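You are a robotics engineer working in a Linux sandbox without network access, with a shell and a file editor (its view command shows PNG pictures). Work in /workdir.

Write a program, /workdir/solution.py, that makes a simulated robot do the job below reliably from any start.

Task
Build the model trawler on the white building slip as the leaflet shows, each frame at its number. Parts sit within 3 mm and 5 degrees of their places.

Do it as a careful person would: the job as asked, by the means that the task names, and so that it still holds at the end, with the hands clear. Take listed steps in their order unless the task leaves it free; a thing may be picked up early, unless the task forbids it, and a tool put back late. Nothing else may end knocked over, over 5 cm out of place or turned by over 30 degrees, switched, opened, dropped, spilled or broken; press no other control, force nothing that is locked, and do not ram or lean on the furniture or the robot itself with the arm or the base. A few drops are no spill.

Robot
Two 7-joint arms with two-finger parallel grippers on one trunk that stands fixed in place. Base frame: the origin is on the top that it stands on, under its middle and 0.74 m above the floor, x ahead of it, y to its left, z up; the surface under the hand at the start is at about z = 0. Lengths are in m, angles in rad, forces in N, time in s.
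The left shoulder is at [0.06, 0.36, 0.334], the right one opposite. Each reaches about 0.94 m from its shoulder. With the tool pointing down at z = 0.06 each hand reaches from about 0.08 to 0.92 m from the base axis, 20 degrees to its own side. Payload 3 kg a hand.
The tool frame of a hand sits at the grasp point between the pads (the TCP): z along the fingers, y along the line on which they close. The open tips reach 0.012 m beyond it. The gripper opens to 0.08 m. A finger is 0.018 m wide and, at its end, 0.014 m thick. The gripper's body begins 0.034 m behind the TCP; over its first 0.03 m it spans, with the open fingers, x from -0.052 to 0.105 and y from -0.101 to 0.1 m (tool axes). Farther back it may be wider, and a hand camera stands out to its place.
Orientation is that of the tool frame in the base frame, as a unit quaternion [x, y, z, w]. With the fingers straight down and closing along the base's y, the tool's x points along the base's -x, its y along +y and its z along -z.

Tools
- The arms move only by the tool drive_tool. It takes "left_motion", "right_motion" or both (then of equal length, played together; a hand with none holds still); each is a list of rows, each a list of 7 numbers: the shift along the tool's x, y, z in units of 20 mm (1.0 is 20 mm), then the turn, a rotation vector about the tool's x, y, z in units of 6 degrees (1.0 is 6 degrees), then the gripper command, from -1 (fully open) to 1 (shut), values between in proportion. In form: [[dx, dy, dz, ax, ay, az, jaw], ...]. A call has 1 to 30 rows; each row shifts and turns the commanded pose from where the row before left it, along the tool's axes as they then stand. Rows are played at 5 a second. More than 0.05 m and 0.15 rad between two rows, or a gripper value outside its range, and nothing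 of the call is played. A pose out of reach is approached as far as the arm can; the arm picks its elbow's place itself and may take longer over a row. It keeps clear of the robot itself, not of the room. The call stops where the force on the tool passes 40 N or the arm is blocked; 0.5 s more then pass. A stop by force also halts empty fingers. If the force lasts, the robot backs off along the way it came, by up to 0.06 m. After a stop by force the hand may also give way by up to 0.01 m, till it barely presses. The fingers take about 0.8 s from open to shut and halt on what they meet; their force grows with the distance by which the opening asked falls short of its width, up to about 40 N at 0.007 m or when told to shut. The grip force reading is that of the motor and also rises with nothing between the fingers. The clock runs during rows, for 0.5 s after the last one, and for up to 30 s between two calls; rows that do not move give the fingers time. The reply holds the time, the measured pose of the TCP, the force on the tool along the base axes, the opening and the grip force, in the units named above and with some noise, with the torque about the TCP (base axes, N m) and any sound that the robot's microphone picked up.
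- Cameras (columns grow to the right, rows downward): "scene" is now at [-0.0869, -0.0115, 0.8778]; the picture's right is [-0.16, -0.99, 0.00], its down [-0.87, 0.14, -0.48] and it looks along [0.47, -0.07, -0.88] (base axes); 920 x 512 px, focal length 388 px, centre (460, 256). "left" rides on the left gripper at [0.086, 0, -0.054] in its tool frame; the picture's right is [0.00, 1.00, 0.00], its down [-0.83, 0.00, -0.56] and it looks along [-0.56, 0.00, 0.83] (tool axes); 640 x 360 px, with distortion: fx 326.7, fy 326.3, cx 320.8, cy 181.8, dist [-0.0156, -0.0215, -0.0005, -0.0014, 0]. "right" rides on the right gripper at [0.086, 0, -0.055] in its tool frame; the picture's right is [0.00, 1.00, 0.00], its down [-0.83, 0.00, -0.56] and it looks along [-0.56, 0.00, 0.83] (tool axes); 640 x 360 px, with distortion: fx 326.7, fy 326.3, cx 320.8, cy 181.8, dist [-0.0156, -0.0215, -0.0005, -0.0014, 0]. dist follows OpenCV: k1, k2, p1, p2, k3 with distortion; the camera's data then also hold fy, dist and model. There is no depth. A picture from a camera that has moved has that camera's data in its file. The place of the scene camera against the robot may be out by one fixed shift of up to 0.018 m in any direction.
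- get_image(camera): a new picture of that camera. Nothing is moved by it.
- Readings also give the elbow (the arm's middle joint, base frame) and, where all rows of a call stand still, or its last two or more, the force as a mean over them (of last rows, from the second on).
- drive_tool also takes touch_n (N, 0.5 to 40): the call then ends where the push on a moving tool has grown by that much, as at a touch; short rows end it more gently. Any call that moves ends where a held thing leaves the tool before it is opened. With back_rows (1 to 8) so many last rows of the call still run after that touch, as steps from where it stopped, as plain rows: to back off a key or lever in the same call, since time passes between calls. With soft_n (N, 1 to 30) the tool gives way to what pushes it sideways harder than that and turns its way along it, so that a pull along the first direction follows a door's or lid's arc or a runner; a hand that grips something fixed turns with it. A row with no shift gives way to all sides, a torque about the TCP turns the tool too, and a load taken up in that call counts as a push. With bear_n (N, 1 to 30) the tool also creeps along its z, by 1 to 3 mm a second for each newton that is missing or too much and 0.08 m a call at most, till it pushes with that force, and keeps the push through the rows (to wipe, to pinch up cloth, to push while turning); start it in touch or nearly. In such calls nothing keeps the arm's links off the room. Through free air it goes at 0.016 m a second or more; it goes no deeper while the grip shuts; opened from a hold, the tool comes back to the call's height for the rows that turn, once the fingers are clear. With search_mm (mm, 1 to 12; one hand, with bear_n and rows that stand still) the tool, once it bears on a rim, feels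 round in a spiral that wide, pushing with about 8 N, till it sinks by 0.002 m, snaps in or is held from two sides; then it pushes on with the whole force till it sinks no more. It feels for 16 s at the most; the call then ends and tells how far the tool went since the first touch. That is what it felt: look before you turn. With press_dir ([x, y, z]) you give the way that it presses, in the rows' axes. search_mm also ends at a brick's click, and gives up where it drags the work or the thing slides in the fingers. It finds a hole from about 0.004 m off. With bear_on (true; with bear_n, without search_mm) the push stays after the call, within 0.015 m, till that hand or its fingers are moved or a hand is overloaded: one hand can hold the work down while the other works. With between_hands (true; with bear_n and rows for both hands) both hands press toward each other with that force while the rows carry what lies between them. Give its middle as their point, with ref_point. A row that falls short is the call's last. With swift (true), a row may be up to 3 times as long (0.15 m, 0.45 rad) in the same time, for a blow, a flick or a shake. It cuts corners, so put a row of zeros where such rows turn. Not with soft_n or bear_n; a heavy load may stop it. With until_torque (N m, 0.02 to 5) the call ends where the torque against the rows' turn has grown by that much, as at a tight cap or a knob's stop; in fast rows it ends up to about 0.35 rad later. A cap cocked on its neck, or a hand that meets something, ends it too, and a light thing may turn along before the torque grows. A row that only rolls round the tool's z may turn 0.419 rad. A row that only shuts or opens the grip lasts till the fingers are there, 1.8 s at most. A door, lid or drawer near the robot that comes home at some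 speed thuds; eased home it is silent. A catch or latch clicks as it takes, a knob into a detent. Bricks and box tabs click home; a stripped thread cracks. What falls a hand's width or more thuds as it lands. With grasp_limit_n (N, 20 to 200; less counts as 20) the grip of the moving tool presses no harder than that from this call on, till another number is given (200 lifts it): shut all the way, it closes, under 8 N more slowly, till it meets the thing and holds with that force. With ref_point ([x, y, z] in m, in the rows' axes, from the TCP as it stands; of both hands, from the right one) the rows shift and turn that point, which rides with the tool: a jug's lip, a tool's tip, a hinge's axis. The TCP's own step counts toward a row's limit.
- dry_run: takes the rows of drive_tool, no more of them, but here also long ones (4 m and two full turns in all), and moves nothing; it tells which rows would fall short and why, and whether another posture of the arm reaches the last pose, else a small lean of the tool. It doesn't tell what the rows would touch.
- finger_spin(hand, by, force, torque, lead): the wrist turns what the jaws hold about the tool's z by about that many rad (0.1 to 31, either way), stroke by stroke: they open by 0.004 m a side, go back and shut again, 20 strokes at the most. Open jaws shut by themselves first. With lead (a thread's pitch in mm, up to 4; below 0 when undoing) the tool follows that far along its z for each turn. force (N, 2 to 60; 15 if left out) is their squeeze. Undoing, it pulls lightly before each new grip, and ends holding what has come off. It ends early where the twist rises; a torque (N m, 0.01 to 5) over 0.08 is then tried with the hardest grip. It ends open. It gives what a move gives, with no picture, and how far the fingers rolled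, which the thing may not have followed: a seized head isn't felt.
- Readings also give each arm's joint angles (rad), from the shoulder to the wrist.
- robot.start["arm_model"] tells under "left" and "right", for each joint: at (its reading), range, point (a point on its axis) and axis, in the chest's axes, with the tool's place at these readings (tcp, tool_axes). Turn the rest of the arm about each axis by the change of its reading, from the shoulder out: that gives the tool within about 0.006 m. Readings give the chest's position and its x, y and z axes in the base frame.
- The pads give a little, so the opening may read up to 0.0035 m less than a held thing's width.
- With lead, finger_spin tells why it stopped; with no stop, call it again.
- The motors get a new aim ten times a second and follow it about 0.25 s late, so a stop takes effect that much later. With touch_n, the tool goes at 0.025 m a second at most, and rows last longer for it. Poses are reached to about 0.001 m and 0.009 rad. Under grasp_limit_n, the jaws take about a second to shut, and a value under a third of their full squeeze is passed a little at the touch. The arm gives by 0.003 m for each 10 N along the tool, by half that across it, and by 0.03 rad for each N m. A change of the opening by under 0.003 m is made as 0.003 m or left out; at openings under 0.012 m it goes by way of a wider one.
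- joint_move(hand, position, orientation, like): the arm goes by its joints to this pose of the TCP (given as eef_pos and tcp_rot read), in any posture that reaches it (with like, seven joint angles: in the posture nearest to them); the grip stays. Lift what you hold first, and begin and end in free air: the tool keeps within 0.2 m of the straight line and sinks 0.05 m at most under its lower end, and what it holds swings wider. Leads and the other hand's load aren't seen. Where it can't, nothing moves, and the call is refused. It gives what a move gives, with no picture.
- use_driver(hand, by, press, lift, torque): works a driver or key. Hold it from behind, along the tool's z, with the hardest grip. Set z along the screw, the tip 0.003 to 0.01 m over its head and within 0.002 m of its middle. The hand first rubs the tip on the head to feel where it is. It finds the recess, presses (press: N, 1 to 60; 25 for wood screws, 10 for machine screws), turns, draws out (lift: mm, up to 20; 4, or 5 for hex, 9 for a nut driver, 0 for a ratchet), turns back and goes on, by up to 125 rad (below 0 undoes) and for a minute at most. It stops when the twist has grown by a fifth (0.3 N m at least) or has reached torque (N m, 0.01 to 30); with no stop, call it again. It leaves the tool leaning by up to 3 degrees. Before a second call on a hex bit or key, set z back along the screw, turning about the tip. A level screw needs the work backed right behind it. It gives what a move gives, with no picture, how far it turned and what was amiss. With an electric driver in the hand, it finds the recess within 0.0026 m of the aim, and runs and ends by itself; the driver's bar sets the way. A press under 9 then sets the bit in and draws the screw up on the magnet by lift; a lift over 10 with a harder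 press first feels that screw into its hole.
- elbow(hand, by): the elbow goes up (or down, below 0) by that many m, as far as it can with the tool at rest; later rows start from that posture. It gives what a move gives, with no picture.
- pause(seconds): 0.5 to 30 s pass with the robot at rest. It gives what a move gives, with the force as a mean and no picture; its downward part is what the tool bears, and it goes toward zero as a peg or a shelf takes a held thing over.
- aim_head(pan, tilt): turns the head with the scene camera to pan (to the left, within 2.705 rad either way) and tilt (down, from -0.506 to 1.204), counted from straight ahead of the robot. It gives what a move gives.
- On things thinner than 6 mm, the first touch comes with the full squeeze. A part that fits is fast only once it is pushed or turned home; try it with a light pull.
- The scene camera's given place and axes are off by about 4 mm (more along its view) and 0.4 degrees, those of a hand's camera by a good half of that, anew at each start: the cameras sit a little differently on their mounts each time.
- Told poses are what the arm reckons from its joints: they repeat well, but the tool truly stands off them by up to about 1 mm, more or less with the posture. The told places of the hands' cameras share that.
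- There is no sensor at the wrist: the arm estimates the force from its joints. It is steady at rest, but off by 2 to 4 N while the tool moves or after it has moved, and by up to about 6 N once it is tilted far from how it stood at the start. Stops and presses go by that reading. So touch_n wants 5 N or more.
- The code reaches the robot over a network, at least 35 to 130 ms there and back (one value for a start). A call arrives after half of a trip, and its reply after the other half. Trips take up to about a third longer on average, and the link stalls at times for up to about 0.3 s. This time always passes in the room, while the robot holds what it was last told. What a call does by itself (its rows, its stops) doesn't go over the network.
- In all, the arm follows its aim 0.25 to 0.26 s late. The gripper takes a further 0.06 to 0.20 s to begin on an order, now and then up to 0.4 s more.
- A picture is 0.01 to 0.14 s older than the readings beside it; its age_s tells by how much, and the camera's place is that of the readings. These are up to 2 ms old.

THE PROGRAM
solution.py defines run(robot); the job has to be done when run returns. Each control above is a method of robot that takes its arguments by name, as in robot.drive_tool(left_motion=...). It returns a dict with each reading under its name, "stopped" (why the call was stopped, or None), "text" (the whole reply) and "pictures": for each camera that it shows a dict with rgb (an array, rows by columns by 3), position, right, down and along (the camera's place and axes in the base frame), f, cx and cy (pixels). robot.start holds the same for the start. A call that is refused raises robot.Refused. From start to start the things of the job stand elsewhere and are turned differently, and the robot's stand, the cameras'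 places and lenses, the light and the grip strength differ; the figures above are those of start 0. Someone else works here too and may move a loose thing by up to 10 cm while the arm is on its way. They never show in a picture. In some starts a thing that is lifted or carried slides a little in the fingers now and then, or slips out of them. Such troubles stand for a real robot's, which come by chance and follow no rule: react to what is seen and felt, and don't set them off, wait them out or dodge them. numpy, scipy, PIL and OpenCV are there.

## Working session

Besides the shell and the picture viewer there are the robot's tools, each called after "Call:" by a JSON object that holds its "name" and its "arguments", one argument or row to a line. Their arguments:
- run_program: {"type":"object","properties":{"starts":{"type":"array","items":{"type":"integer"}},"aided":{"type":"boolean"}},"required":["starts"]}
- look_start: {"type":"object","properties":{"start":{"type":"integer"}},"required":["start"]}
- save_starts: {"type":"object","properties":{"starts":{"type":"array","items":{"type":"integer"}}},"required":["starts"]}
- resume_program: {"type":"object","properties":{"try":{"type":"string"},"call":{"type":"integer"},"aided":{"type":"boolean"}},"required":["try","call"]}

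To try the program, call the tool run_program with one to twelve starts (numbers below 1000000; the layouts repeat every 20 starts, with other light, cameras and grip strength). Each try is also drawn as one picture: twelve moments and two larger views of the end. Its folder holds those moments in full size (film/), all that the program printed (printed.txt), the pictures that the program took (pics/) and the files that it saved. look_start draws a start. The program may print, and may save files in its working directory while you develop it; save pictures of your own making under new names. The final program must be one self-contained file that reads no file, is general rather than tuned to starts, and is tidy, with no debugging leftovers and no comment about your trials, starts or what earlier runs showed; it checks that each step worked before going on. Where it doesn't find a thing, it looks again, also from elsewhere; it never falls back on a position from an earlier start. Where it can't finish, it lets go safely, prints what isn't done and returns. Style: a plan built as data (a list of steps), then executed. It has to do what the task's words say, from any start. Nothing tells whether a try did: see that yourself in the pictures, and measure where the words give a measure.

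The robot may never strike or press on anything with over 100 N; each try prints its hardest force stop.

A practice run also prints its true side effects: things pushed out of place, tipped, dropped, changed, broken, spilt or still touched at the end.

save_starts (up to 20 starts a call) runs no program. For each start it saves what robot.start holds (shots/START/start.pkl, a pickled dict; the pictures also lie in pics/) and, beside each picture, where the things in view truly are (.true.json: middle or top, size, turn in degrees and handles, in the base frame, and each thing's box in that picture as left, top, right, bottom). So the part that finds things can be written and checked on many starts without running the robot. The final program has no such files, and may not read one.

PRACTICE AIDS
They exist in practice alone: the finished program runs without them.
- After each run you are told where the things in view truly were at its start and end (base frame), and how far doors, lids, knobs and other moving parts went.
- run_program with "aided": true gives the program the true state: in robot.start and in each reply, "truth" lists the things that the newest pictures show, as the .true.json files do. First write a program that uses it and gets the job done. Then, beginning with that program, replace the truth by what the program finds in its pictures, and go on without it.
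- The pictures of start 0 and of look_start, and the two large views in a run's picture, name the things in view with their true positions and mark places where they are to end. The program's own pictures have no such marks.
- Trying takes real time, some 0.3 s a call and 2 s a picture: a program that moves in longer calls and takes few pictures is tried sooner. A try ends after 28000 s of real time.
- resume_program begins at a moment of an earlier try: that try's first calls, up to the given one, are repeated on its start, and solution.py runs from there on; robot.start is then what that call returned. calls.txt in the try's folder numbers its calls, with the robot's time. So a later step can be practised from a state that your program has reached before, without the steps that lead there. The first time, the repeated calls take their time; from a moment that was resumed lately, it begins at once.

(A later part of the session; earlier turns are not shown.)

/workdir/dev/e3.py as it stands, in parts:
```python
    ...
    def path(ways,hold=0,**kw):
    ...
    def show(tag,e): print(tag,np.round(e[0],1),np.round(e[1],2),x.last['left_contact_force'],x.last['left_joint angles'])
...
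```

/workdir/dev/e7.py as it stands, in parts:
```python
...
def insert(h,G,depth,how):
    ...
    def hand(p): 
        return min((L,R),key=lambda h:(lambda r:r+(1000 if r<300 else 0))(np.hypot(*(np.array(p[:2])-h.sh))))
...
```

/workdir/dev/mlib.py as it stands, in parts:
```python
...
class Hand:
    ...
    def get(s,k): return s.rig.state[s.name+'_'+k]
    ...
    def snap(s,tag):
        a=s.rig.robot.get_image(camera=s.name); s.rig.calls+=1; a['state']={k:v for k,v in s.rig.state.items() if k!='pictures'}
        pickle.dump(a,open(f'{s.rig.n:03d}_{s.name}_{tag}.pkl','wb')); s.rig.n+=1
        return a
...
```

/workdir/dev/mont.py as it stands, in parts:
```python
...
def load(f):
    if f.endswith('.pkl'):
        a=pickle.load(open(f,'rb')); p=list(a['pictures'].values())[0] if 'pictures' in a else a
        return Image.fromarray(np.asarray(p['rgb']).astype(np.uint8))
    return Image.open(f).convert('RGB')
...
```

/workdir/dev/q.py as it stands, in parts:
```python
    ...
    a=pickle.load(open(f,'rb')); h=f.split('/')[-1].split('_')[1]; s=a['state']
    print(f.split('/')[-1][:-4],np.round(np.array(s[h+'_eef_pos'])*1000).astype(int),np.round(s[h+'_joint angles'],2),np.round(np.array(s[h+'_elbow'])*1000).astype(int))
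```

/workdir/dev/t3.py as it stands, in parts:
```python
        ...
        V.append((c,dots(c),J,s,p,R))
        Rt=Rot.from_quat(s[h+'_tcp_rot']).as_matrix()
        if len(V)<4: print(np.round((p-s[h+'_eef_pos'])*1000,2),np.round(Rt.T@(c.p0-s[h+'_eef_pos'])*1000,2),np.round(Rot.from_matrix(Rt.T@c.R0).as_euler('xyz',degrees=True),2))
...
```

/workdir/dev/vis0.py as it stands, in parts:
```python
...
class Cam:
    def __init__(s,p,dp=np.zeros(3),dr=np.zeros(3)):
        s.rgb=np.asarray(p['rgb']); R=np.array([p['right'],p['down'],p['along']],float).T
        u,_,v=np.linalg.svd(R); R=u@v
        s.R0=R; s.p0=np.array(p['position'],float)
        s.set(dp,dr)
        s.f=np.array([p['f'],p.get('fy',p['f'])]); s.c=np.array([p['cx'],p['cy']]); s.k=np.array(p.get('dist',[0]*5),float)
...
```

View /workdir/dev/a.png

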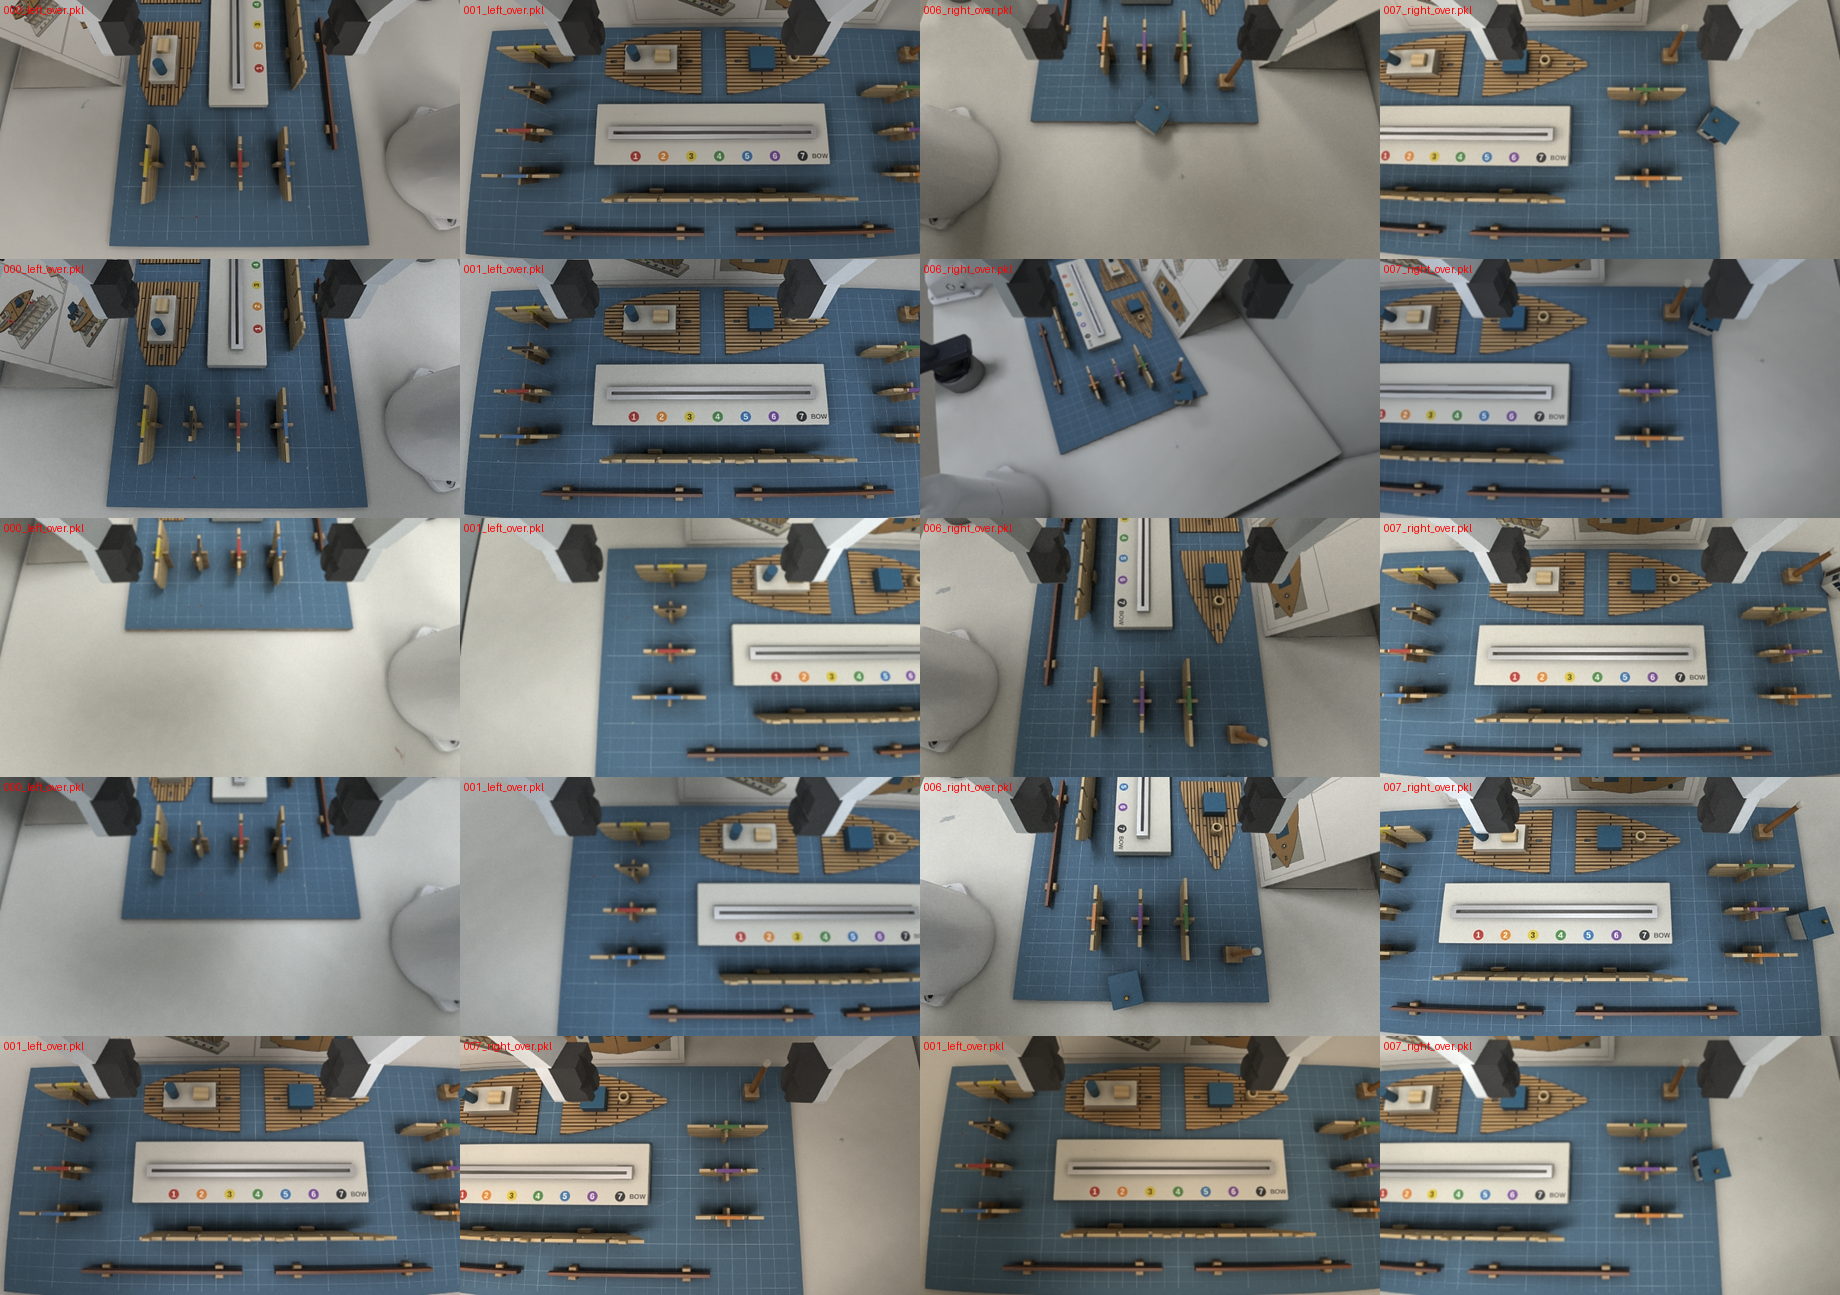

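```bash
cd /workdir/dev/src && cat > 00_head.py <<'EOF'
"""Builds the model trawler on its slip with two arms and their hand cameras.

Lengths are in mm, angles in degrees unless said otherwise, poses are 4x4
matrices. Boat axes: x to the bow, y to port, z up from the top of the slip.
"""
import itertools
import math
from dataclasses import dataclass, field
from functools import cached_property

import cv2
import numpy as np
from scipy.ndimage import gaussian_filter1d, maximum_filter1d
from scipy.spatial import cKDTree
from scipy.spatial.transform import Rotation

RNG = np.random.default_rng(0)
EX, EY, EZ = np.eye(3)
DOWN = np.diag([-1.0, 1.0, -1.0])


class Trouble(Exception):
    """Something did not work; the step may be tried again."""


# ---------------------------------------------------------------- geometry

def pose(p=(0, 0, 0), R=np.eye(3)):
    T = np.eye(4)
    T[:3, :3], T[:3, 3] = R, p
    return T


def rot(axis, angle):
    return Rotation.from_rotvec(np.asarray(axis, float) * math.radians(angle)).as_matrix()


def rotvec(R):
    return np.degrees(Rotation.from_matrix(R).as_rotvec())


def from_rotvec(v):
    return Rotation.from_rotvec(np.radians(v)).as_matrix()


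def inv(T):
    return pose(-T[:3, :3].T @ T[:3, 3], T[:3, :3].T)


def apply(T, points):
    return np.asarray(points, float) @ T[:3, :3].T + T[:3, 3]


def shifted(T, by):
    return pose(T[:3, 3] + by, T[:3, :3])


def nudge(x):
    """The pose for three shifts and a rotation vector."""
    return pose(x[:3], from_rotvec(x[3:]))


def gap(A, B):
    """Distance and angle between two poses."""
    return np.linalg.norm(A[:3, 3] - B[:3, 3]), np.linalg.norm(rotvec(A[:3, :3] @ B[:3, :3].T))


def unit(v):
    return v / (np.linalg.norm(v, axis=-1, keepdims=True) + 1e-12)


def tool_down(yaw, pitch=0.0):
    """Tool axes; at yaw 0 the camera is on the robot's side, and pitch raises it."""
    return rot(EZ, yaw) @ rot(EY, pitch) @ DOWN


EOF
cat > 10_shapes.py <<'EOF'
# ------------------------------------------------------------------ shapes

# Paint: log red/green, log blue/green and log brightness against white, then their spreads.
PAINTS = {
    "mat": (-0.45, 0.26, -0.70, 0.08, 0.06, 0.45),
    "white": (0.00, 0.00, -0.15, 0.04, 0.05, 0.40),
    "wood": (0.20, -0.38, -0.50, 0.07, 0.12, 0.45),
    "deck": (0.28, -0.45, -0.60, 0.08, 0.14, 0.45),
    "brown": (0.50, -0.25, -1.20, 0.15, 0.12, 0.45),
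    "spar": (0.45, -0.55, -0.80, 0.10, 0.15, 0.45),
    "navy": (-0.65, 0.28, -0.90, 0.15, 0.07, 0.45),
    "brass": (0.25, -0.90, -0.70, 0.10, 0.25, 0.45),
    "glass": (-0.20, 0.15, -1.90, 0.20, 0.20, 0.45),
    "black": (0.00, 0.03, -1.50, 0.10, 0.10, 0.45),
    "red": (0.95, -0.05, -0.80, 0.25, 0.12, 0.45),
    "orange": (0.50, -0.60, -0.45, 0.10, 0.18, 0.45),
    "yellow": (0.12, -0.90, -0.35, 0.06, 0.25, 0.45),
    "green": (-0.55, -0.50, -0.70, 0.18, 0.15, 0.45),
    "blue": (-0.65, 0.38, -0.60, 0.15, 0.08, 0.45),
    "purple": (0.35, 0.55, -0.80, 0.12, 0.15, 0.45),
}
PAINT_NO = {name: i for i, name in enumerate(PAINTS)}
UNKNOWN = PAINT_NO[None] = len(PAINTS)
LABELS = ("red", "orange", "yellow", "green", "blue", "purple", "black")


def rect(a0, a1, b0, b1):
    return [(a0, b0), (a1, b0), (a1, b1), (a0, b1)]


def circle(a, b, radius, n=16):
    return [(a + radius * math.cos(t), b + radius * math.sin(t)) for t in np.arange(n) * 2 * math.pi / n]


def mirrored(half, axis):
    """Closes an outline of which one half is given."""
    half = np.array(half, float)
    other = half[::-1].copy()
    other[:, axis] *= -1
    return np.vstack([half, other])


def lifted(outline, axis, level):
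    return np.insert(np.array(outline, float), axis, level, axis=1)


def area_vector(corners):
    return np.cross(corners, np.roll(corners, -1, 0)).sum(0) / 2


class Shape:
    """A rigid thing as painted flat faces with their edges."""

    def __init__(self):
        self.faces, self.edges, self.solid = [], [], []

    def _face(self, corners, outward, paint, solid):
        normal = unit(area_vector(corners))
        self.faces.append((corners, normal * np.sign(normal @ outward), PAINT_NO[paint]))
        self.solid.append(solid)
        return len(self.faces) - 1

    def loft(self, low, high, paint):
        """The solid between two outlines with matching corners."""
        up = unit(area_vector(low))
        if up @ (high[0] - low[0]) < 0:
            low, high, up = low[::-1], high[::-1], -up
        bottom, top = self._face(low, -up, paint, True), self._face(high, up, paint, True)
        pairs = list(zip(range(len(low)), np.roll(range(len(low)), -1)))
        sides = [self._face(np.array([low[i], low[j], high[j], high[i]]),
                            np.cross(low[j] - low[i], up), paint, True) for i, j in pairs]
        for i, j in pairs:
            self.edges += [(low[i], low[j], bottom, sides[i]), (high[i], high[j], top, sides[i]),
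                           (low[j], high[j], sides[i], sides[j])]
        return self

    def prism(self, outline, axis, low, high, paint):
        return self.loft(lifted(outline, axis, low), lifted(outline, axis, high), paint)

    def box(self, x0, x1, y0, y1, z0, z1, paint):
        return self.prism(rect(x0, x1, y0, y1), 2, z0, z1, paint)

    def patch(self, outline, axis, level, side, paint):
        """A sticker, window or hole on a face that looks along side * axis."""
        corners = lifted(outline, axis, level + 0.05 * side)
        face = self._face(corners, side * np.eye(3)[axis], paint, False)
        self.edges += [(a, b, face, face) for a, b in zip(corners, np.roll(corners, -1, 0))]
        return self

    @cached_property
    def table(self):
        """Corners, each face's first corner, normals, edge ends, edge faces and which edges are sharp."""
        corners = np.vstack([f[0] for f in self.faces])
        starts = np.cumsum([0] + [len(f[0]) for f in self.faces])
        normals = np.array([f[1] for f in self.faces])
        ends = np.array([e[:2] for e in self.edges])
        sides = np.array([e[2:] for e in self.edges])
        sharp = (sides[:, 0] == sides[:, 1]) | ((normals[sides[:, 0]] * normals[sides[:, 1]]).sum(1) < 0.75)
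        return corners, starts, normals, ends, sides, sharp

    @cached_property
    def cloud(self):
        """Points about 3 mm apart on the solid's faces and edges."""
        points = [a + np.linspace(0, 1, 2 + int(np.linalg.norm(b - a) / 3))[:, None] * (b - a)
                  for a, b, face, _ in self.edges if self.solid[face]]
        points += [scatter(f[0], f[1], 4.0) for f, solid in zip(self.faces, self.solid) if solid]
        points = np.vstack(points)
        return points[np.unique(np.round(points / 1.5), axis=0, return_index=True)[1]]


def flat_outline(corners, normal):
    """A face's corners in its own plane, with the plane's axes."""
    along = unit(corners[1] - corners[0])
    axes = np.array([along, np.cross(normal, along)])
    return ((corners - corners[0]) @ axes.T).astype(np.float32), axes


def scatter(corners, normal, pitch):
    """A grid of points inside a face."""
    outline, axes = flat_outline(corners, normal)
    steps = [np.linspace(lo, hi, 2 * max(1, round((hi - lo) / pitch)) + 1)[1::2]
             for lo, hi in zip(outline.min(0), outline.max(0))]
    inside = [p for p in itertools.product(*steps) if cv2.pointPolygonTest(outline, tuple(map(float, p)), False) > 0]
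    return np.reshape(inside, (-1, 2)) @ axes + corners[0]


STATIONS = [-110 + 40 * k for k in range(7)]
TABS = (-130, -10, 30, 150)
SHEER = 60.0    # height of the tops of keel, frames and stringers over the slip
PLAY = 0.4      # clearance on each side of a joint
SLOT = 2 + PLAY
FRAMES = ((34, 36, 4.0), (43, 44, 4.0), (50, 48, 4.0), (54, 48, 4.0), (47, 48, 4.0), (38, 48, 3.0), (22, 46, 2.3))


def slip_shape():
    s = Shape().box(-170, 170, -45, 45, -16, 0, "white").box(-147.5, 147.5, -8.8, 8.8, 0, 10, "white")
    s.patch(rect(-140.5, 140.5, -SLOT, SLOT), 2, 10, 1, None)
    for x, label in zip(STATIONS, LABELS):
        s.patch(circle(x, -33, 7.4), 2, 0, 1, label)
    return s


def keel_shape():
    """Origin: the middle of the top edge."""
    cuts = [(x, [(SLOT, 0), (SLOT, -24), (-SLOT, -24), (-SLOT, 0)]) for x in STATIONS]
    cuts += [(x, [(5, 0), (5, 5.5), (3.5, 7), (-3.5, 7), (-5, 5.5), (-5, 0)]) for x in TABS]
    top = [(x + dx, z) for x, cut in sorted(cuts, reverse=True) for dx, z in cut]
    outline = [(-140, -60), (140, -60), (140, -48), (160, -30), (175, 0)] + top + [(-140, 0)]
    return Shape().prism(outline, 1, -2, 2, "wood")


def frame_shape(k):
    """Origin: the middle of the top edge."""
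    half, height, power = FRAMES[k]
    side = [(half * math.sin(t) ** (2 / power), -height * math.cos(t) ** (2 / power))
            for t in np.radians([3, 10, 22, 35, 48, 60, 72, 83])]
    notch = [(23.9, 0), (23.9, -10), (18.1, -10), (18.1, 0)] if k < 6 else []
    s = Shape().prism(mirrored([(SLOT, -24), (SLOT, -height)] + side + [(half, 0)] + notch, 0), 0, -2, 2, "wood")
    s.patch(rect(-2, 2, -16, 16), 2, 0, 1, LABELS[k])
    for face in (-1, 1):
        s.patch(circle(0, -11, 7.5), 0, 2 * face, face, LABELS[k])
    return s


def stringer_shape():
    """Origin: its centre."""
    return Shape().box(-112.5, 112.5, -2.5, 2.5, -5, 5, "brown")


def deck_shape(half_outline, tabs, origin):
    s = Shape().prism(mirrored(half_outline, 1) - (origin, 0), 2, 0, 3, "deck")
    for x in tabs:
        s.patch(rect(x - origin - 5 - PLAY, x - origin + 5 + PLAY, -SLOT, SLOT), 2, 3, 1, None)
    return s


def aft_deck_shape():
    """Origin: the underside below the plug for the wheelhouse."""
    s = deck_shape([(-142, 22), (-110, 36), (-70, 45), (-30, 52), (10, 55)], TABS[:2], -50)
    s.box(-57, 23, -20, 20, 3, 18, "white").prism(circle(-45, 0, 8), 2, 18, 42, "navy")
    s.box(-12, 12, -10, 10, 18, 24, "wood")
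    return s.loft(lifted(rect(-12, 12, -10, 10), 2, 24), lifted(rect(-10, 10, -8, 8), 2, 26), "wood")


def fore_deck_shape():
    """Origin: the underside below the hatch."""
    s = deck_shape([(11, 55), (50, 49), (90, 40), (130, 25), (178, 3)], TABS[2:], 65)
    s.box(-19, 19, -18, 18, 3, 19, "navy").prism(circle(50, 0, 8), 2, 3, 17, "wood")
    return s.patch(circle(50, 0, 5.4), 2, 17, 1, None)


def wheelhouse_shape():
    """Origin: 17 mm above the middle of its foot."""
    s = Shape().box(-18, 18, -17, 17, -17, 13, "white").box(-21, 21, -20, 20, 13, 16, "navy")
    s.prism(circle(10, 0, 2.8, 8), 2, 16, 21, "brass").patch(rect(-12.4, 12.4, -10.4, 10.4), 2, -17, -1, None)
    for y in (-10.5, 0, 10.5):
        s.patch(rect(y - 4.7, y + 4.7, 0, 9), 0, 18, 1, "glass")
    for side in (-1, 1):
        s.patch(rect(2, 14, 0, 9), 1, 17 * side, side, "glass").patch(rect(-13, -3, -14, 9), 1, 17 * side, side, "brown")
    return s


def mast_shape():
    """Origin: 62 mm above its foot."""
    s = Shape()
    profile = [(0, 3.5, "spar"), (4, 5, "spar"), (30, 5, "spar"), (82, 3.2, "white"), (86, 4, "white"), (90, 2, None)]
    for (z0, r0, paint), (z1, r1, _) in zip(profile, profile[1:]):
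        s.loft(lifted(circle(0, 0, r0), 2, z0 - 62), lifted(circle(0, 0, r1), 2, z1 - 62), paint)
    return s


def finger_shape():
    """The finger on the tool's +y side, its pad at y = 0."""
    s = Shape().box(-9.5, 9.5, 0, 9, -8, 12.5, "black")
    s.loft(lifted(rect(-9.5, 9.5, 9, 14), 2, 12.5), lifted(rect(-10, 10, 9, 15), 2, -2), None)
    s.loft(lifted(rect(-10, 10, 2, 15), 2, -2), lifted(rect(-11, 11, 2, 27), 2, -22), None)
    return s.box(-11, 11, 2, 28, -36, -22, None)


FINGER = finger_shape()


@dataclass(eq=False)
class Thing:
    shape: Shape
    pose: np.ndarray = None


EOF
cat > 20_vision.py <<'EOF'
# ------------------------------------------------------------------ vision

NEAR = 8.0  # nothing nearer to the lens is drawn


def clipped(corners):
    """The part of a polygon (camera axes) that lies beyond NEAR."""
    kept = []
    for a, b in zip(corners, np.roll(corners, -1, 0)):
        if a[2] >= NEAR:
            kept.append(a)
        if (a[2] >= NEAR) != (b[2] >= NEAR):
            kept.append(a + (b - a) * (NEAR - a[2]) / (b[2] - a[2]))
    return np.array(kept)


class Camera:
    """What is learnt about one hand camera: its true place on its mount and its colour cast."""

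    def __init__(self):
        self.offset = np.eye(4)
        self.casts = []

    @property
    def cast(self):
        return np.median(self.casts[:6], axis=0)


class View:
    """One undistorted picture, with the pose of the hand that took it."""

    def __init__(self, picture, camera, hand_pose, opening):
        self.camera, self.hand_pose = camera, hand_pose
        axes = Rotation.from_matrix(np.array([picture[k] for k in ("right", "down", "along")], float).T)
        self.told = pose(np.array(picture["position"]) * 1000, axes.as_matrix())
        self.focal = np.array([picture["f"], picture.get("fy", picture["f"])])
        self.centre = np.array([picture["cx"], picture["cy"]])
        K = np.array([[self.focal[0], 0, self.centre[0]], [0, self.focal[1], self.centre[1]], [0, 0, 1]])
        rgb = np.asarray(picture["rgb"], np.float32)
        self.size = np.array(rgb.shape[1::-1])
        maps = cv2.initUndistortRectifyMap(K, np.array(picture.get("dist", [0] * 5), float), None, K,
                                           tuple(self.size), cv2.CV_32FC1)
        self.rgb = np.clip(cv2.remap(rgb, *maps, cv2.INTER_CUBIC, borderMode=cv2.BORDER_REPLICATE), 0, 255)
        self.fingers = [Thing(FINGER, hand_pose @ pose(R=rot(EZ, turn)) @ pose((0, opening / 2, 0)))
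                        for turn in (0, 180)]
        tint = self._tint().reshape(-1, 3)
        grey = tint[np.abs(tint[:, :2]).max(1) < 0.22]
        bright = grey[grey[:, 2] >= np.percentile(grey[:, 2], 50)] if len(grey) > 100 else np.zeros((1, 3))
        camera.casts.append(np.median(bright[:, :2], axis=0))

    def _tint(self):
        logs = np.log(cv2.GaussianBlur(self.rgb, (0, 0), 0.7) + 4)
        return np.dstack([logs[..., 0] - logs[..., 1], logs[..., 2] - logs[..., 1], logs.mean(2)])

    @property
    def pose(self):
        return self.told @ self.camera.offset

    @cached_property
    def tint(self):
        tint = self._tint()
        return tint - np.r_[self.camera.cast, np.percentile(tint[..., 2], 97)].astype(np.float32)

    @cached_property
    def misfit(self):
        """For each paint, how much worse than the best paint it fits each pixel; last, an unknown paint."""
        costs = []
        for paint in PAINTS.values():
            mean, spread = np.float32(paint[:3]), np.float32(paint[3:])
            costs.append(3 * np.log1p((((self.tint - mean) / spread) ** 2).sum(2) / 5) + np.log(spread.prod()) / 2)
        costs = np.array(costs)
        costs -= costs.min(0)
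        return np.concatenate([costs, np.full_like(costs[:1], 1.0)]).astype(np.float16)

    def pixels(self, points):
        """Picture places of points in camera axes."""
        return points[..., :2] / np.maximum(points[..., 2:], 1e-3) * self.focal + self.centre

    def inside(self, px, margin=0):
        return ((px >= margin) & (px <= self.size - 1 - margin)).all(-1)

    def index(self, px):
        px = np.clip(np.rint(px), 0, self.size - 1).astype(np.intp)
        return px[..., 1], px[..., 0]

    def render(self, things, under=None):
        """Inverse depth, paint and face number of each pixel, drawn over an earlier rendering or the fingers."""
        if under is None:
            shape = tuple(self.size[::-1])
            under = np.zeros(shape, np.float32), np.full(shape, UNKNOWN, np.int8), np.zeros(shape, np.int32)
            things = self.fingers + list(things)
        nearness, paints, faces = (layer.copy() for layer in under)
        number = faces.max()
        for thing in things:
            T = inv(self.pose) @ thing.pose
            corners, starts, normals = thing.shape.table[:3]
            corners, normals = apply(T, corners), normals @ T[:3, :3].T
            offsets = (corners[starts[:-1]] * normals).sum(1)
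            for i in np.flatnonzero(offsets < -1e-3):
                polygon = corners[starts[i]:starts[i + 1]]
                if polygon[:, 2].min() < NEAR:
                    polygon = clipped(polygon)
                    if len(polygon) < 3:
                        continue
                px = self.pixels(polygon)
                low = np.maximum(np.floor(px.min(0)), 0).astype(int)
                high = np.minimum(np.ceil(px.max(0)) + 1, self.size).astype(int)
                if (high <= low).any():
                    continue
                mask = np.zeros(tuple((high - low)[::-1]), np.uint8)
                cv2.fillPoly(mask, [np.rint((px - low) * 16).astype(np.int32)], 1, shift=4)
                slope = normals[i] / offsets[i]
                x, y = ((np.arange(low[k], high[k]) - self.centre[k]) / self.focal[k] * slope[k] for k in (0, 1))
                near = np.clip(y[:, None] + x + slope[2], 1 / polygon[:, 2].max(), 1 / polygon[:, 2].min())
                window = np.s_[low[1]:high[1], low[0]:high[0]]
                front = (mask > 0) & (near > nearness[window])
                nearness[window][front] = near[front]
                paints[window][front] = thing.shape.faces[i][2]
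                faces[window][front] = number + 1 + i
            number += len(normals)
        return nearness, paints, faces

    def edge_points(self, thing, layers):
        """Points on the thing's visible edges (camera axes), their picture normals and the paints on both sides."""
        T = inv(self.pose) @ thing.pose
        corners, starts, normals, ends, sides, sharp = thing.shape.table
        facing = ((apply(T, corners[starts[:-1]]) * (normals @ T[:3, :3].T)).sum(1) < 0)[sides]
        ends = apply(T, ends[(facing[:, 0] != facing[:, 1]) | (facing[:, 0] & sharp)])
        length = np.linalg.norm(ends[:, 1] - ends[:, 0], axis=1)
        counts = np.ceil(length * self.focal[0] / np.maximum(ends[..., 2].min(1), 40) / 2).astype(int)
        edge = np.repeat(np.arange(len(ends)), counts)
        share = (np.arange(len(edge)) - np.repeat(np.cumsum(counts) - counts, counts) + 0.5) / counts[edge]
        along = (ends[:, 1] - ends[:, 0])[edge]
        points = ends[edge, 0] + share[:, None] * along
        px = self.pixels(points)
        step = self.pixels(points + along / counts[edge, None] * 0.01) - px
        travelled = np.cumsum(np.minimum(np.linalg.norm(step, axis=1) * 100, 4)) // 4
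        across = unit(step)[:, ::-1] * (1, -1)
        nearness, paints, faces = layers
        a, b = self.index(px - 1.6 * across), self.index(px + 1.6 * across)
        behind = 1 / np.maximum(np.minimum.reduce([nearness[a], nearness[b], nearness[self.index(px)]]), 1e-6)
        hidden = points[:, 2] > 1 / np.maximum(nearness[self.index(px)], 1e-6) + 10
        keep = (np.diff(travelled, prepend=-1) > 0) & (points[:, 2] > NEAR) & self.inside(px, 3)
        keep &= (faces[a] != faces[b]) & (points[:, 2] < behind + 1.0) & ~hidden
        return points[keep], across[keep], paints[a][keep], paints[b][keep]

    def profiles(self, px, across, paint_a, paint_b, reach):
        """Across each edge point, in half pixels: the picture's slope and how much it looks like that edge."""
        steps = np.arange(-2 * reach - 4, 2 * reach + 5) / 2
        line = px[:, None] + steps[:, None] * across[:, None]
        beside = across[:, None, ::-1] * (1, -1)
        rgb = sum(cv2.remap(self.rgb, *np.float32(line + k * beside).transpose(2, 0, 1), cv2.INTER_LINEAR,
                            borderMode=cv2.BORDER_REPLICATE) for k in (-1.2, 0, 1.2)) / 3
        opponent = rgb @ np.float32([[0.2, 1, 0], [0.2, -1, -1], [0.2, 0, 1]])
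        slope = np.linalg.norm(gaussian_filter1d(opponent, 1.4, axis=1, order=1), axis=2)
        contrast = slope / (gaussian_filter1d(rgb.mean(2), 4, axis=1) + 25)
        ridge = slope / (maximum_filter1d(slope, 7, axis=1) + 1e-6)
        index = self.index(line)
        like_a, like_b = (np.exp(-0.5 * self.misfit[(paint[:, None], *index)].astype(np.float32))
                          for paint in (paint_a, paint_b))

        def gate(like, like_other, paint, other, side):
            here, there = (np.s_[:, :-8], np.s_[:, 8:])[::side]
            known = (paint != UNKNOWN)[:, None]
            open_side = 1 - 0.6 * like_other[here] * (other != UNKNOWN)[:, None]
            return 0.15 + 0.85 * np.where(known, like[here], open_side)

        gates = gate(like_a, like_b, paint_a, paint_b, 1) * gate(like_b, like_a, paint_b, paint_a, -1)
        score = (contrast ** 2 / (contrast ** 2 + 0.012 ** 2) * ridge ** 4)[:, 4:-4] * gates
        return slope[:, 4:-4], score * self.inside(line[:, 4:-4], 1)

    def jacobian(self, points, across, frame):
        """Pixels that edge points move across their edges per mm and degree of a nudge in the given frame."""
        F = inv(self.pose) @ frame
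        lens = across * self.focal / points[:, 2:]
        push = np.c_[lens, -(lens * points[:, :2]).sum(1) / points[:, 2]]
        return np.c_[push @ F[:3, :3], np.radians(np.cross(points - F[:3, 3], push) @ F[:3, :3])]


def best_shift(J, slope, score, start, spread):
    """The parameters, with a prior around zero, that lay the edge points best on the edges in their profiles.

    The profiles were taken at `start`. Also returns each point's support and the parameters' spread.
    """
    count, width = score.shape
    reach, rows = (width - 1) / 4, np.arange(count)
    J, start = J * spread, start / spread
    weight = min(1.0, 40 / count)

    def cell(x):
        return np.clip(np.rint(((x - start) @ J.T + reach) * 2), 0, width - 1).astype(np.intp)

    crowd = start[None]
    for blur in (reach / 2, reach / 3, reach / 5, 0.9, 0.6):
        merit = np.log(0.1 + gaussian_filter1d(maximum_filter1d(score, 1 + 2 * int(blur), axis=1), blur, axis=1))
        merit[:, [0, -1]] = np.log(0.1)
        stride = np.linalg.cholesky(np.linalg.inv(np.eye(len(start)) + J.T @ J / count / blur ** 2))
        crowd = np.vstack([crowd, crowd[RNG.integers(len(crowd), size=700)]
                           + RNG.normal(size=(700, len(start))) @ stride.T * RNG.uniform(0.2, 1, (700, 1))])
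        total = weight * merit[rows, cell(crowd)].sum(1) - (crowd ** 2).sum(1) / 2
        crowd = crowd[np.argsort(-total)[:12]]
    x = crowd[0]
    peaks = np.pad((slope[:, 1:-1] >= slope[:, :-2]) & (slope[:, 1:-1] > slope[:, 2:]), ((0, 0), (1, 1)))
    places = np.arange(width) / 2 - reach
    for blur in (1.0, 0.8, 0.6, 0.6, 0.6):
        expected = J @ (x - start)
        pull = score * peaks / (1 + ((places - expected[:, None]) / blur) ** 2) ** 2
        k = np.clip(pull.argmax(1), 1, width - 2)
        before, top, after = slope[rows, k - 1], slope[rows, k], slope[rows, k + 1]
        found = places[k] + np.clip((after - before) / (4 * (2 * top - before - after) + 1e-9), -0.3, 0.3)
        w = pull[rows, k] * weight / 0.5 ** 2
        information = np.eye(len(x)) + J.T @ (J * w[:, None])
        x = np.linalg.solve(information, J.T @ (w * (found + J @ start)))
    support = np.minimum(1, 2.5 * score[rows, k]) * peaks[rows, k] * (np.abs(found - J @ (x - start)) < 1.2)
    return x * spread, support, np.sqrt(np.diag(np.linalg.inv(information))) * spread


@dataclass
class Fit:
    pose: np.ndarray
    change: np.ndarray = field(default_factory=lambda: np.zeros(6))
    doubt: np.ndarray = field(default_factory=lambda: np.full(6, np.inf))
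    support: float = 0.0    # share of the expected edges that the pictures show
    match: float = 0.0      # how well the pixels have the expected paints, 0 to 1
    points: int = 0


def edge_evidence(view, things, under, reach):
    """Edge points of the things in one view with their normals and profiles; None if too few show."""
    layers = view.render(things, under)
    points, across, a, b = (np.concatenate(x) for x in zip(*(view.edge_points(t, layers) for t in things)))
    if len(points) < 6:
        return None
    pick = RNG.permutation(len(points))[:700]
    points, across = points[pick], across[pick]
    return (points, across, *view.profiles(view.pixels(points), across, a[pick], b[pick], reach))


def paint_match(views, unders, things):
    """How well the things' paints show where they should: the mean over the paints, the worst counted twice."""
    sums = np.zeros((2, UNKNOWN + 1))
    for view, under in zip(views, unders):
        _, paints, faces = view.render(things, under)
        rows, columns = np.nonzero(faces > under[2].max())
        paint = paints[rows, columns]
        like = np.exp(-0.5 * view.misfit[paint, rows, columns].astype(np.float32))
        sums += [np.bincount(paint, w, UNKNOWN + 1) for w in (like, None)]
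    shown = sums[1, :UNKNOWN] >= 25
    if not shown.any():
        return 0.0
    shares = sums[0, :UNKNOWN][shown] / sums[1, :UNKNOWN][shown]
    return float(np.r_[shares, shares.min()].mean())


def fit(things, views, scene, frame, spread, reaches=(12, 5, 3)):
    """Moves the things as one body, by a nudge of `frame` within `spread`, onto their edges in the views.

    The scene holds what else is known to stand there. The result's pose is that of the moved frame.
    """
    spread = np.maximum(np.asarray(spread, float), 1e-3)
    unders = [view.render(scene) for view in views]
    x, result = np.zeros(6), Fit(frame)

    def moved():
        return [Thing(t.shape, frame @ nudge(x) @ inv(frame) @ t.pose) for t in things]

    for reach in reaches:
        pivot = pose(apply(frame, x[:3]), frame[:3, :3])
        seen = [(view, edge_evidence(view, moved(), under, reach)) for view, under in zip(views, unders)]
        seen = [(view.jacobian(e[0], e[1], pivot), e[2], e[3]) for view, e in seen if e]
        if not seen:
            return Fit(frame)
        x, support, doubt = best_shift(*(np.concatenate(column) for column in zip(*seen)), x, spread)
        result = Fit(frame @ nudge(x), x, doubt, float(support.mean()), points=len(support))
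    result.match = paint_match(views, unders, moved())
    return result


def calibrate(camera, views, slip, scene):
    """Finds the camera's true place on its mount from views of the slip; returns the slip's pose for that hand."""
    spread = np.array([3, 3, 3, 0.3, 0.3, 0.3, 6, 6, 2, 0.15, 0.1, 1.5])
    start, x = slip.pose, np.zeros(12)
    for reach in (16, 8, 4, 3):
        camera.offset, here = nudge(x[:6]), Thing(slip.shape, start @ nudge(x[6:]))
        seen = [(view, edge_evidence(view, [here], view.render(scene), reach)) for view in views]
        seen = [(np.c_[-view.jacobian(e[0], e[1], view.pose), view.jacobian(e[0], e[1], here.pose)], e[2], e[3])
                for view, e in seen if e]
        x, support, _ = best_shift(*(np.concatenate(column) for column in zip(*seen)), x, spread)
    camera.offset = nudge(x[:6])
    return start @ nudge(x[6:]), float(support.mean())


EOF
cd .. && cat > dv.py <<'EOF'
"""dev helpers: load the sources, recorded pictures, overlays"""
import glob,pickle,time,os,sys
for f in sorted(glob.glob('/workdir/dev/src/*.py')): exec(compile(open(f).read(),f,'exec'))
from PIL import Image,ImageDraw
np.set_printoptions(precision=2,suppress=True,linewidth=170)
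RUNS='/workdir/runs/'
class Run:
    def __init__(s,name,cams=None):
        s.name=name; s.files=sorted(glob.glob(RUNS+name+'/[0-9]*.pkl')); s.cams=cams or {'left':Camera(),'right':Camera()}; s.cache={}
    def find(s,pat): return [i for i,f in enumerate(s.files) if pat in os.path.basename(f)]
    def view(s,i):
        if isinstance(i,str): i=s.find(i)[0]
        if i not in s.cache:
            a=pickle.load(open(s.files[i],'rb')); h=list(a['pictures'])[0]; st=a['state']
            v=View(a['pictures'][h],s.cams[h],pose(np.array(st[h+'_eef_pos'])*1000,Rotation.from_quat(st[h+'_tcp_rot']).as_matrix()),st[h+'_width']*1000)
            v.name=os.path.basename(s.files[i])[:-4]; v.hand=h; v.truth=a.get('truth',[]); v.state=st; s.cache[i]=v
        return s.cache[i]
def overlay(v,things,scene=(),scale=3,crop=True,pad=25,gamma=0.7,size=None):
    L=v.render(list(scene)+list(things)); pts=np.concatenate([v.pixels(v.edge_points(t,L)[0]) for t in things])
    lo,hi=np.array([0,0]),v.size
    if crop is True and len(pts): lo=np.maximum(pts.min(0)-pad,0).astype(int); hi=np.minimum(pts.max(0)+pad,v.size).astype(int)
    elif crop is not True and crop: lo,hi=np.array(crop[:2]),np.array(crop[2:])
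    if size: scale=min(size[0]/(hi-lo)[0],size[1]/(hi-lo)[1])
    im=((v.rgb[lo[1]:hi[1],lo[0]:hi[0]]/255)**gamma*255).astype(np.uint8)
    I=Image.fromarray(im).resize(tuple(((hi-lo)*scale).astype(int)),Image.BICUBIC); d=ImageDraw.Draw(I)
    for x,y in (pts-lo+0.5)*scale: d.ellipse([x-0.9,y-0.9,x+0.9,y+0.9],fill=(255,0,255))
    I=I.rotate(180); ImageDraw.Draw(I).text((2,2),getattr(v,'name',''),fill=(255,255,0)); return I
def stack(ims,out='/workdir/dev/a.png',cols=2):
    rows=[ims[i:i+cols] for i in range(0,len(ims),cols)]
    W=Image.new('RGB',(max(sum(i.width for i in r) for r in rows),sum(max(i.height for i in r) for r in rows))); y=0
    for r in rows:
        x=0
        for i in r: W.paste(i,(x,y)); x+=i.width
        y+=max(i.height for i in r)
    W.save(out)
BOAT=rot(EZ,-90)
YCS={'start0':0,'start1':0,'start2':100,'start3':100,'start5':100,'start7':100,'start9':100,'start13':-100,'start15':-50}
def calib(r,say=False):
    yc=r.yc=YCS[r.name.split('_')[1]]; r.slip={}; f='/workdir/dev/cal_'+r.name+'.pk'
    for h in r.cams:
        vs=[r.view(i) for i in (r.find(h+'_over')+r.find(h+'_cal'))[:8]]
        if os.path.exists(f) and not say: r.cams[h].offset,r.slip[h]=pickle.load(open(f,'rb'))[h]; continue
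        t=time.time(); r.slip[h],s=calibrate(r.cams[h],vs,Thing(slip_shape(),pose((357,yc,26),BOAT)),[])
        o=r.cams[h].offset; print(r.name,h,o[:3,3],np.radians(rotvec(o[:3,:3]))*1000,'slip',r.slip[h][:3,3],rotvec(r.slip[h][:3,:3]@BOAT.T),round(s,2),r.cams[h].cast,round(time.time()-t,1))
    pickle.dump({h:(r.cams[h].offset,r.slip[h]) for h in r.cams},open(f,'wb'))
    r.cache.clear(); return r
EOF
cat > u1.py <<'EOF'
from dv import *
for n in ['004_start0','006_start3','007_start1','009_start2','009_start5','009_start7','009_start9','009_start13','009_start15']:
    r=calib(Run(n),True)
r=calib(Run('007_start1'))
stack([overlay(r.view(i),[Thing(slip_shape(),r.slip[r.view(i).hand])],size=(900,500)) for i in (1,4,7,9)])
EOF
python3 u1.py
```

```text
004_start0 left [ 1.67 -1.3  -0.79] [-0.91 -0.79 -1.14] slip [357.59   0.2   25.49] [-0.01  0.03  0.11] 0.92 [-0.   -0.06] 2.0
004_start0 right [ 3.08 -3.38 -2.37] [ 0.38  3.33 -0.71] slip [357.5   -0.09  25.24] [-0.    0.04  0.02] 0.91 [-0.03 -0.05] 1.9
006_start3 left [-1.07  0.45 -3.6 ] [-2.95  2.    1.01] slip [357.33  99.78  25.29] [-0.    0.03  0.05] 0.91 [-0.02 -0.07] 1.5
006_start3 right [-0.17 -0.38  1.93] [0.06 2.06 0.5 ] slip [357.31  99.65  25.71] [-0.01  0.01  0.01] 0.91 [-0.01 -0.05] 1.5
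007_start1 left [-1.83  0.42  0.21] [1.75 1.08 0.29] slip [357.23   0.04  25.64] [ 0.01  0.02 -0.3 ] 0.93 [ 0.02 -0.06] 1.2
007_start1 right [ 1.56 -1.75 -5.54] [0.54 3.68 0.31] slip [357.25   0.04  25.23] [0.   0.02 0.09] 0.92 [ 0.02 -0.06] 1.2
009_start2 left [-0.09  0.65  0.79] [-0.78 -0.1   0.25] slip [357.15 100.24  26.08] [-0.01  0.01  0.03] 0.93 [ 0.03 -0.05] 1.2
009_start2 right [0.02 2.18 2.09] [-0.89  1.58 -3.  ] slip [356.78 100.18  25.85] [-0.    0.01 -0.06] 0.91 [ 0.06 -0.09] 1.2
009_start5 left [ 1.6  -2.55 -1.01] [ 1.15 -2.73  3.27] slip [357.28 100.01  26.07] [ 0.01  0.01 -0.06] 0.92 [ 0.02 -0.05] 1.2
009_start5 right [ 0.84 -2.35 -3.9 ] [ 0.15  0.21 -2.13] slip [357.45  99.99  24.88] [-0.    0.02 -0.1 ] 0.91 [ 0.03 -0.08] 1.2
009_start7 left [-1.22 -0.2   0.07] [-0.34  1.59 -0.19] slip [357.11  99.85  26.25] [ 0.01  0.02 -0.07] 0.93 [-0.01 -0.01] 1.2
009_start7 right [-0.34  0.45  2.98] [ 2.29  3.03 -6.05] slip [356.56 100.09  26.42] [-0.01  0.02 -0.04] 0.91 [-0.02  0.  ] 1.2
009_start9 left [ 1.4  -2.31 -0.96] [ 0.89 -2.48  2.2 ] slip [357.04  99.51  26.02] [-0.02  0.02  0.07] 0.91 [ 0.08 -0.15] 1.2
009_start9 right [ 0.21 -0.33 -0.31] [-3.47 -4.29  1.  ] slip [356.9   99.51  26.29] [-0.01  0.03 -0.14] 0.9 [ 0.02 -0.07] 1.1
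009_start13 left [0.66 1.27 0.34] [-0.9   2.73  2.24] slip [ 357.18 -100.21   25.99] [-0.    0.02 -0.04] 0.89 [ 0.   -0.05] 1.1
009_start13 right [ 2.85 -0.61 -3.74] [-2.92  2.53 -0.96] slip [356.96 -99.83  25.3 ] [0.   0.02 0.09] 0.93 [ 0.02 -0.06] 1.2
009_start15 left [0.84 0.94 4.35] [-2.88  6.87 -0.36] slip [356.78 -49.92  27.11] [-0.    0.02 -0.05] 0.89 [-0.02 -0.01] 1.1
009_start15 right [-0.2  -2.51 -0.27] [-1.6   0.92 -3.23] slip [356.49 -49.56  26.16] [-0.    0.02  0.11] 0.93 [ 0.   -0.04] 1.2
```

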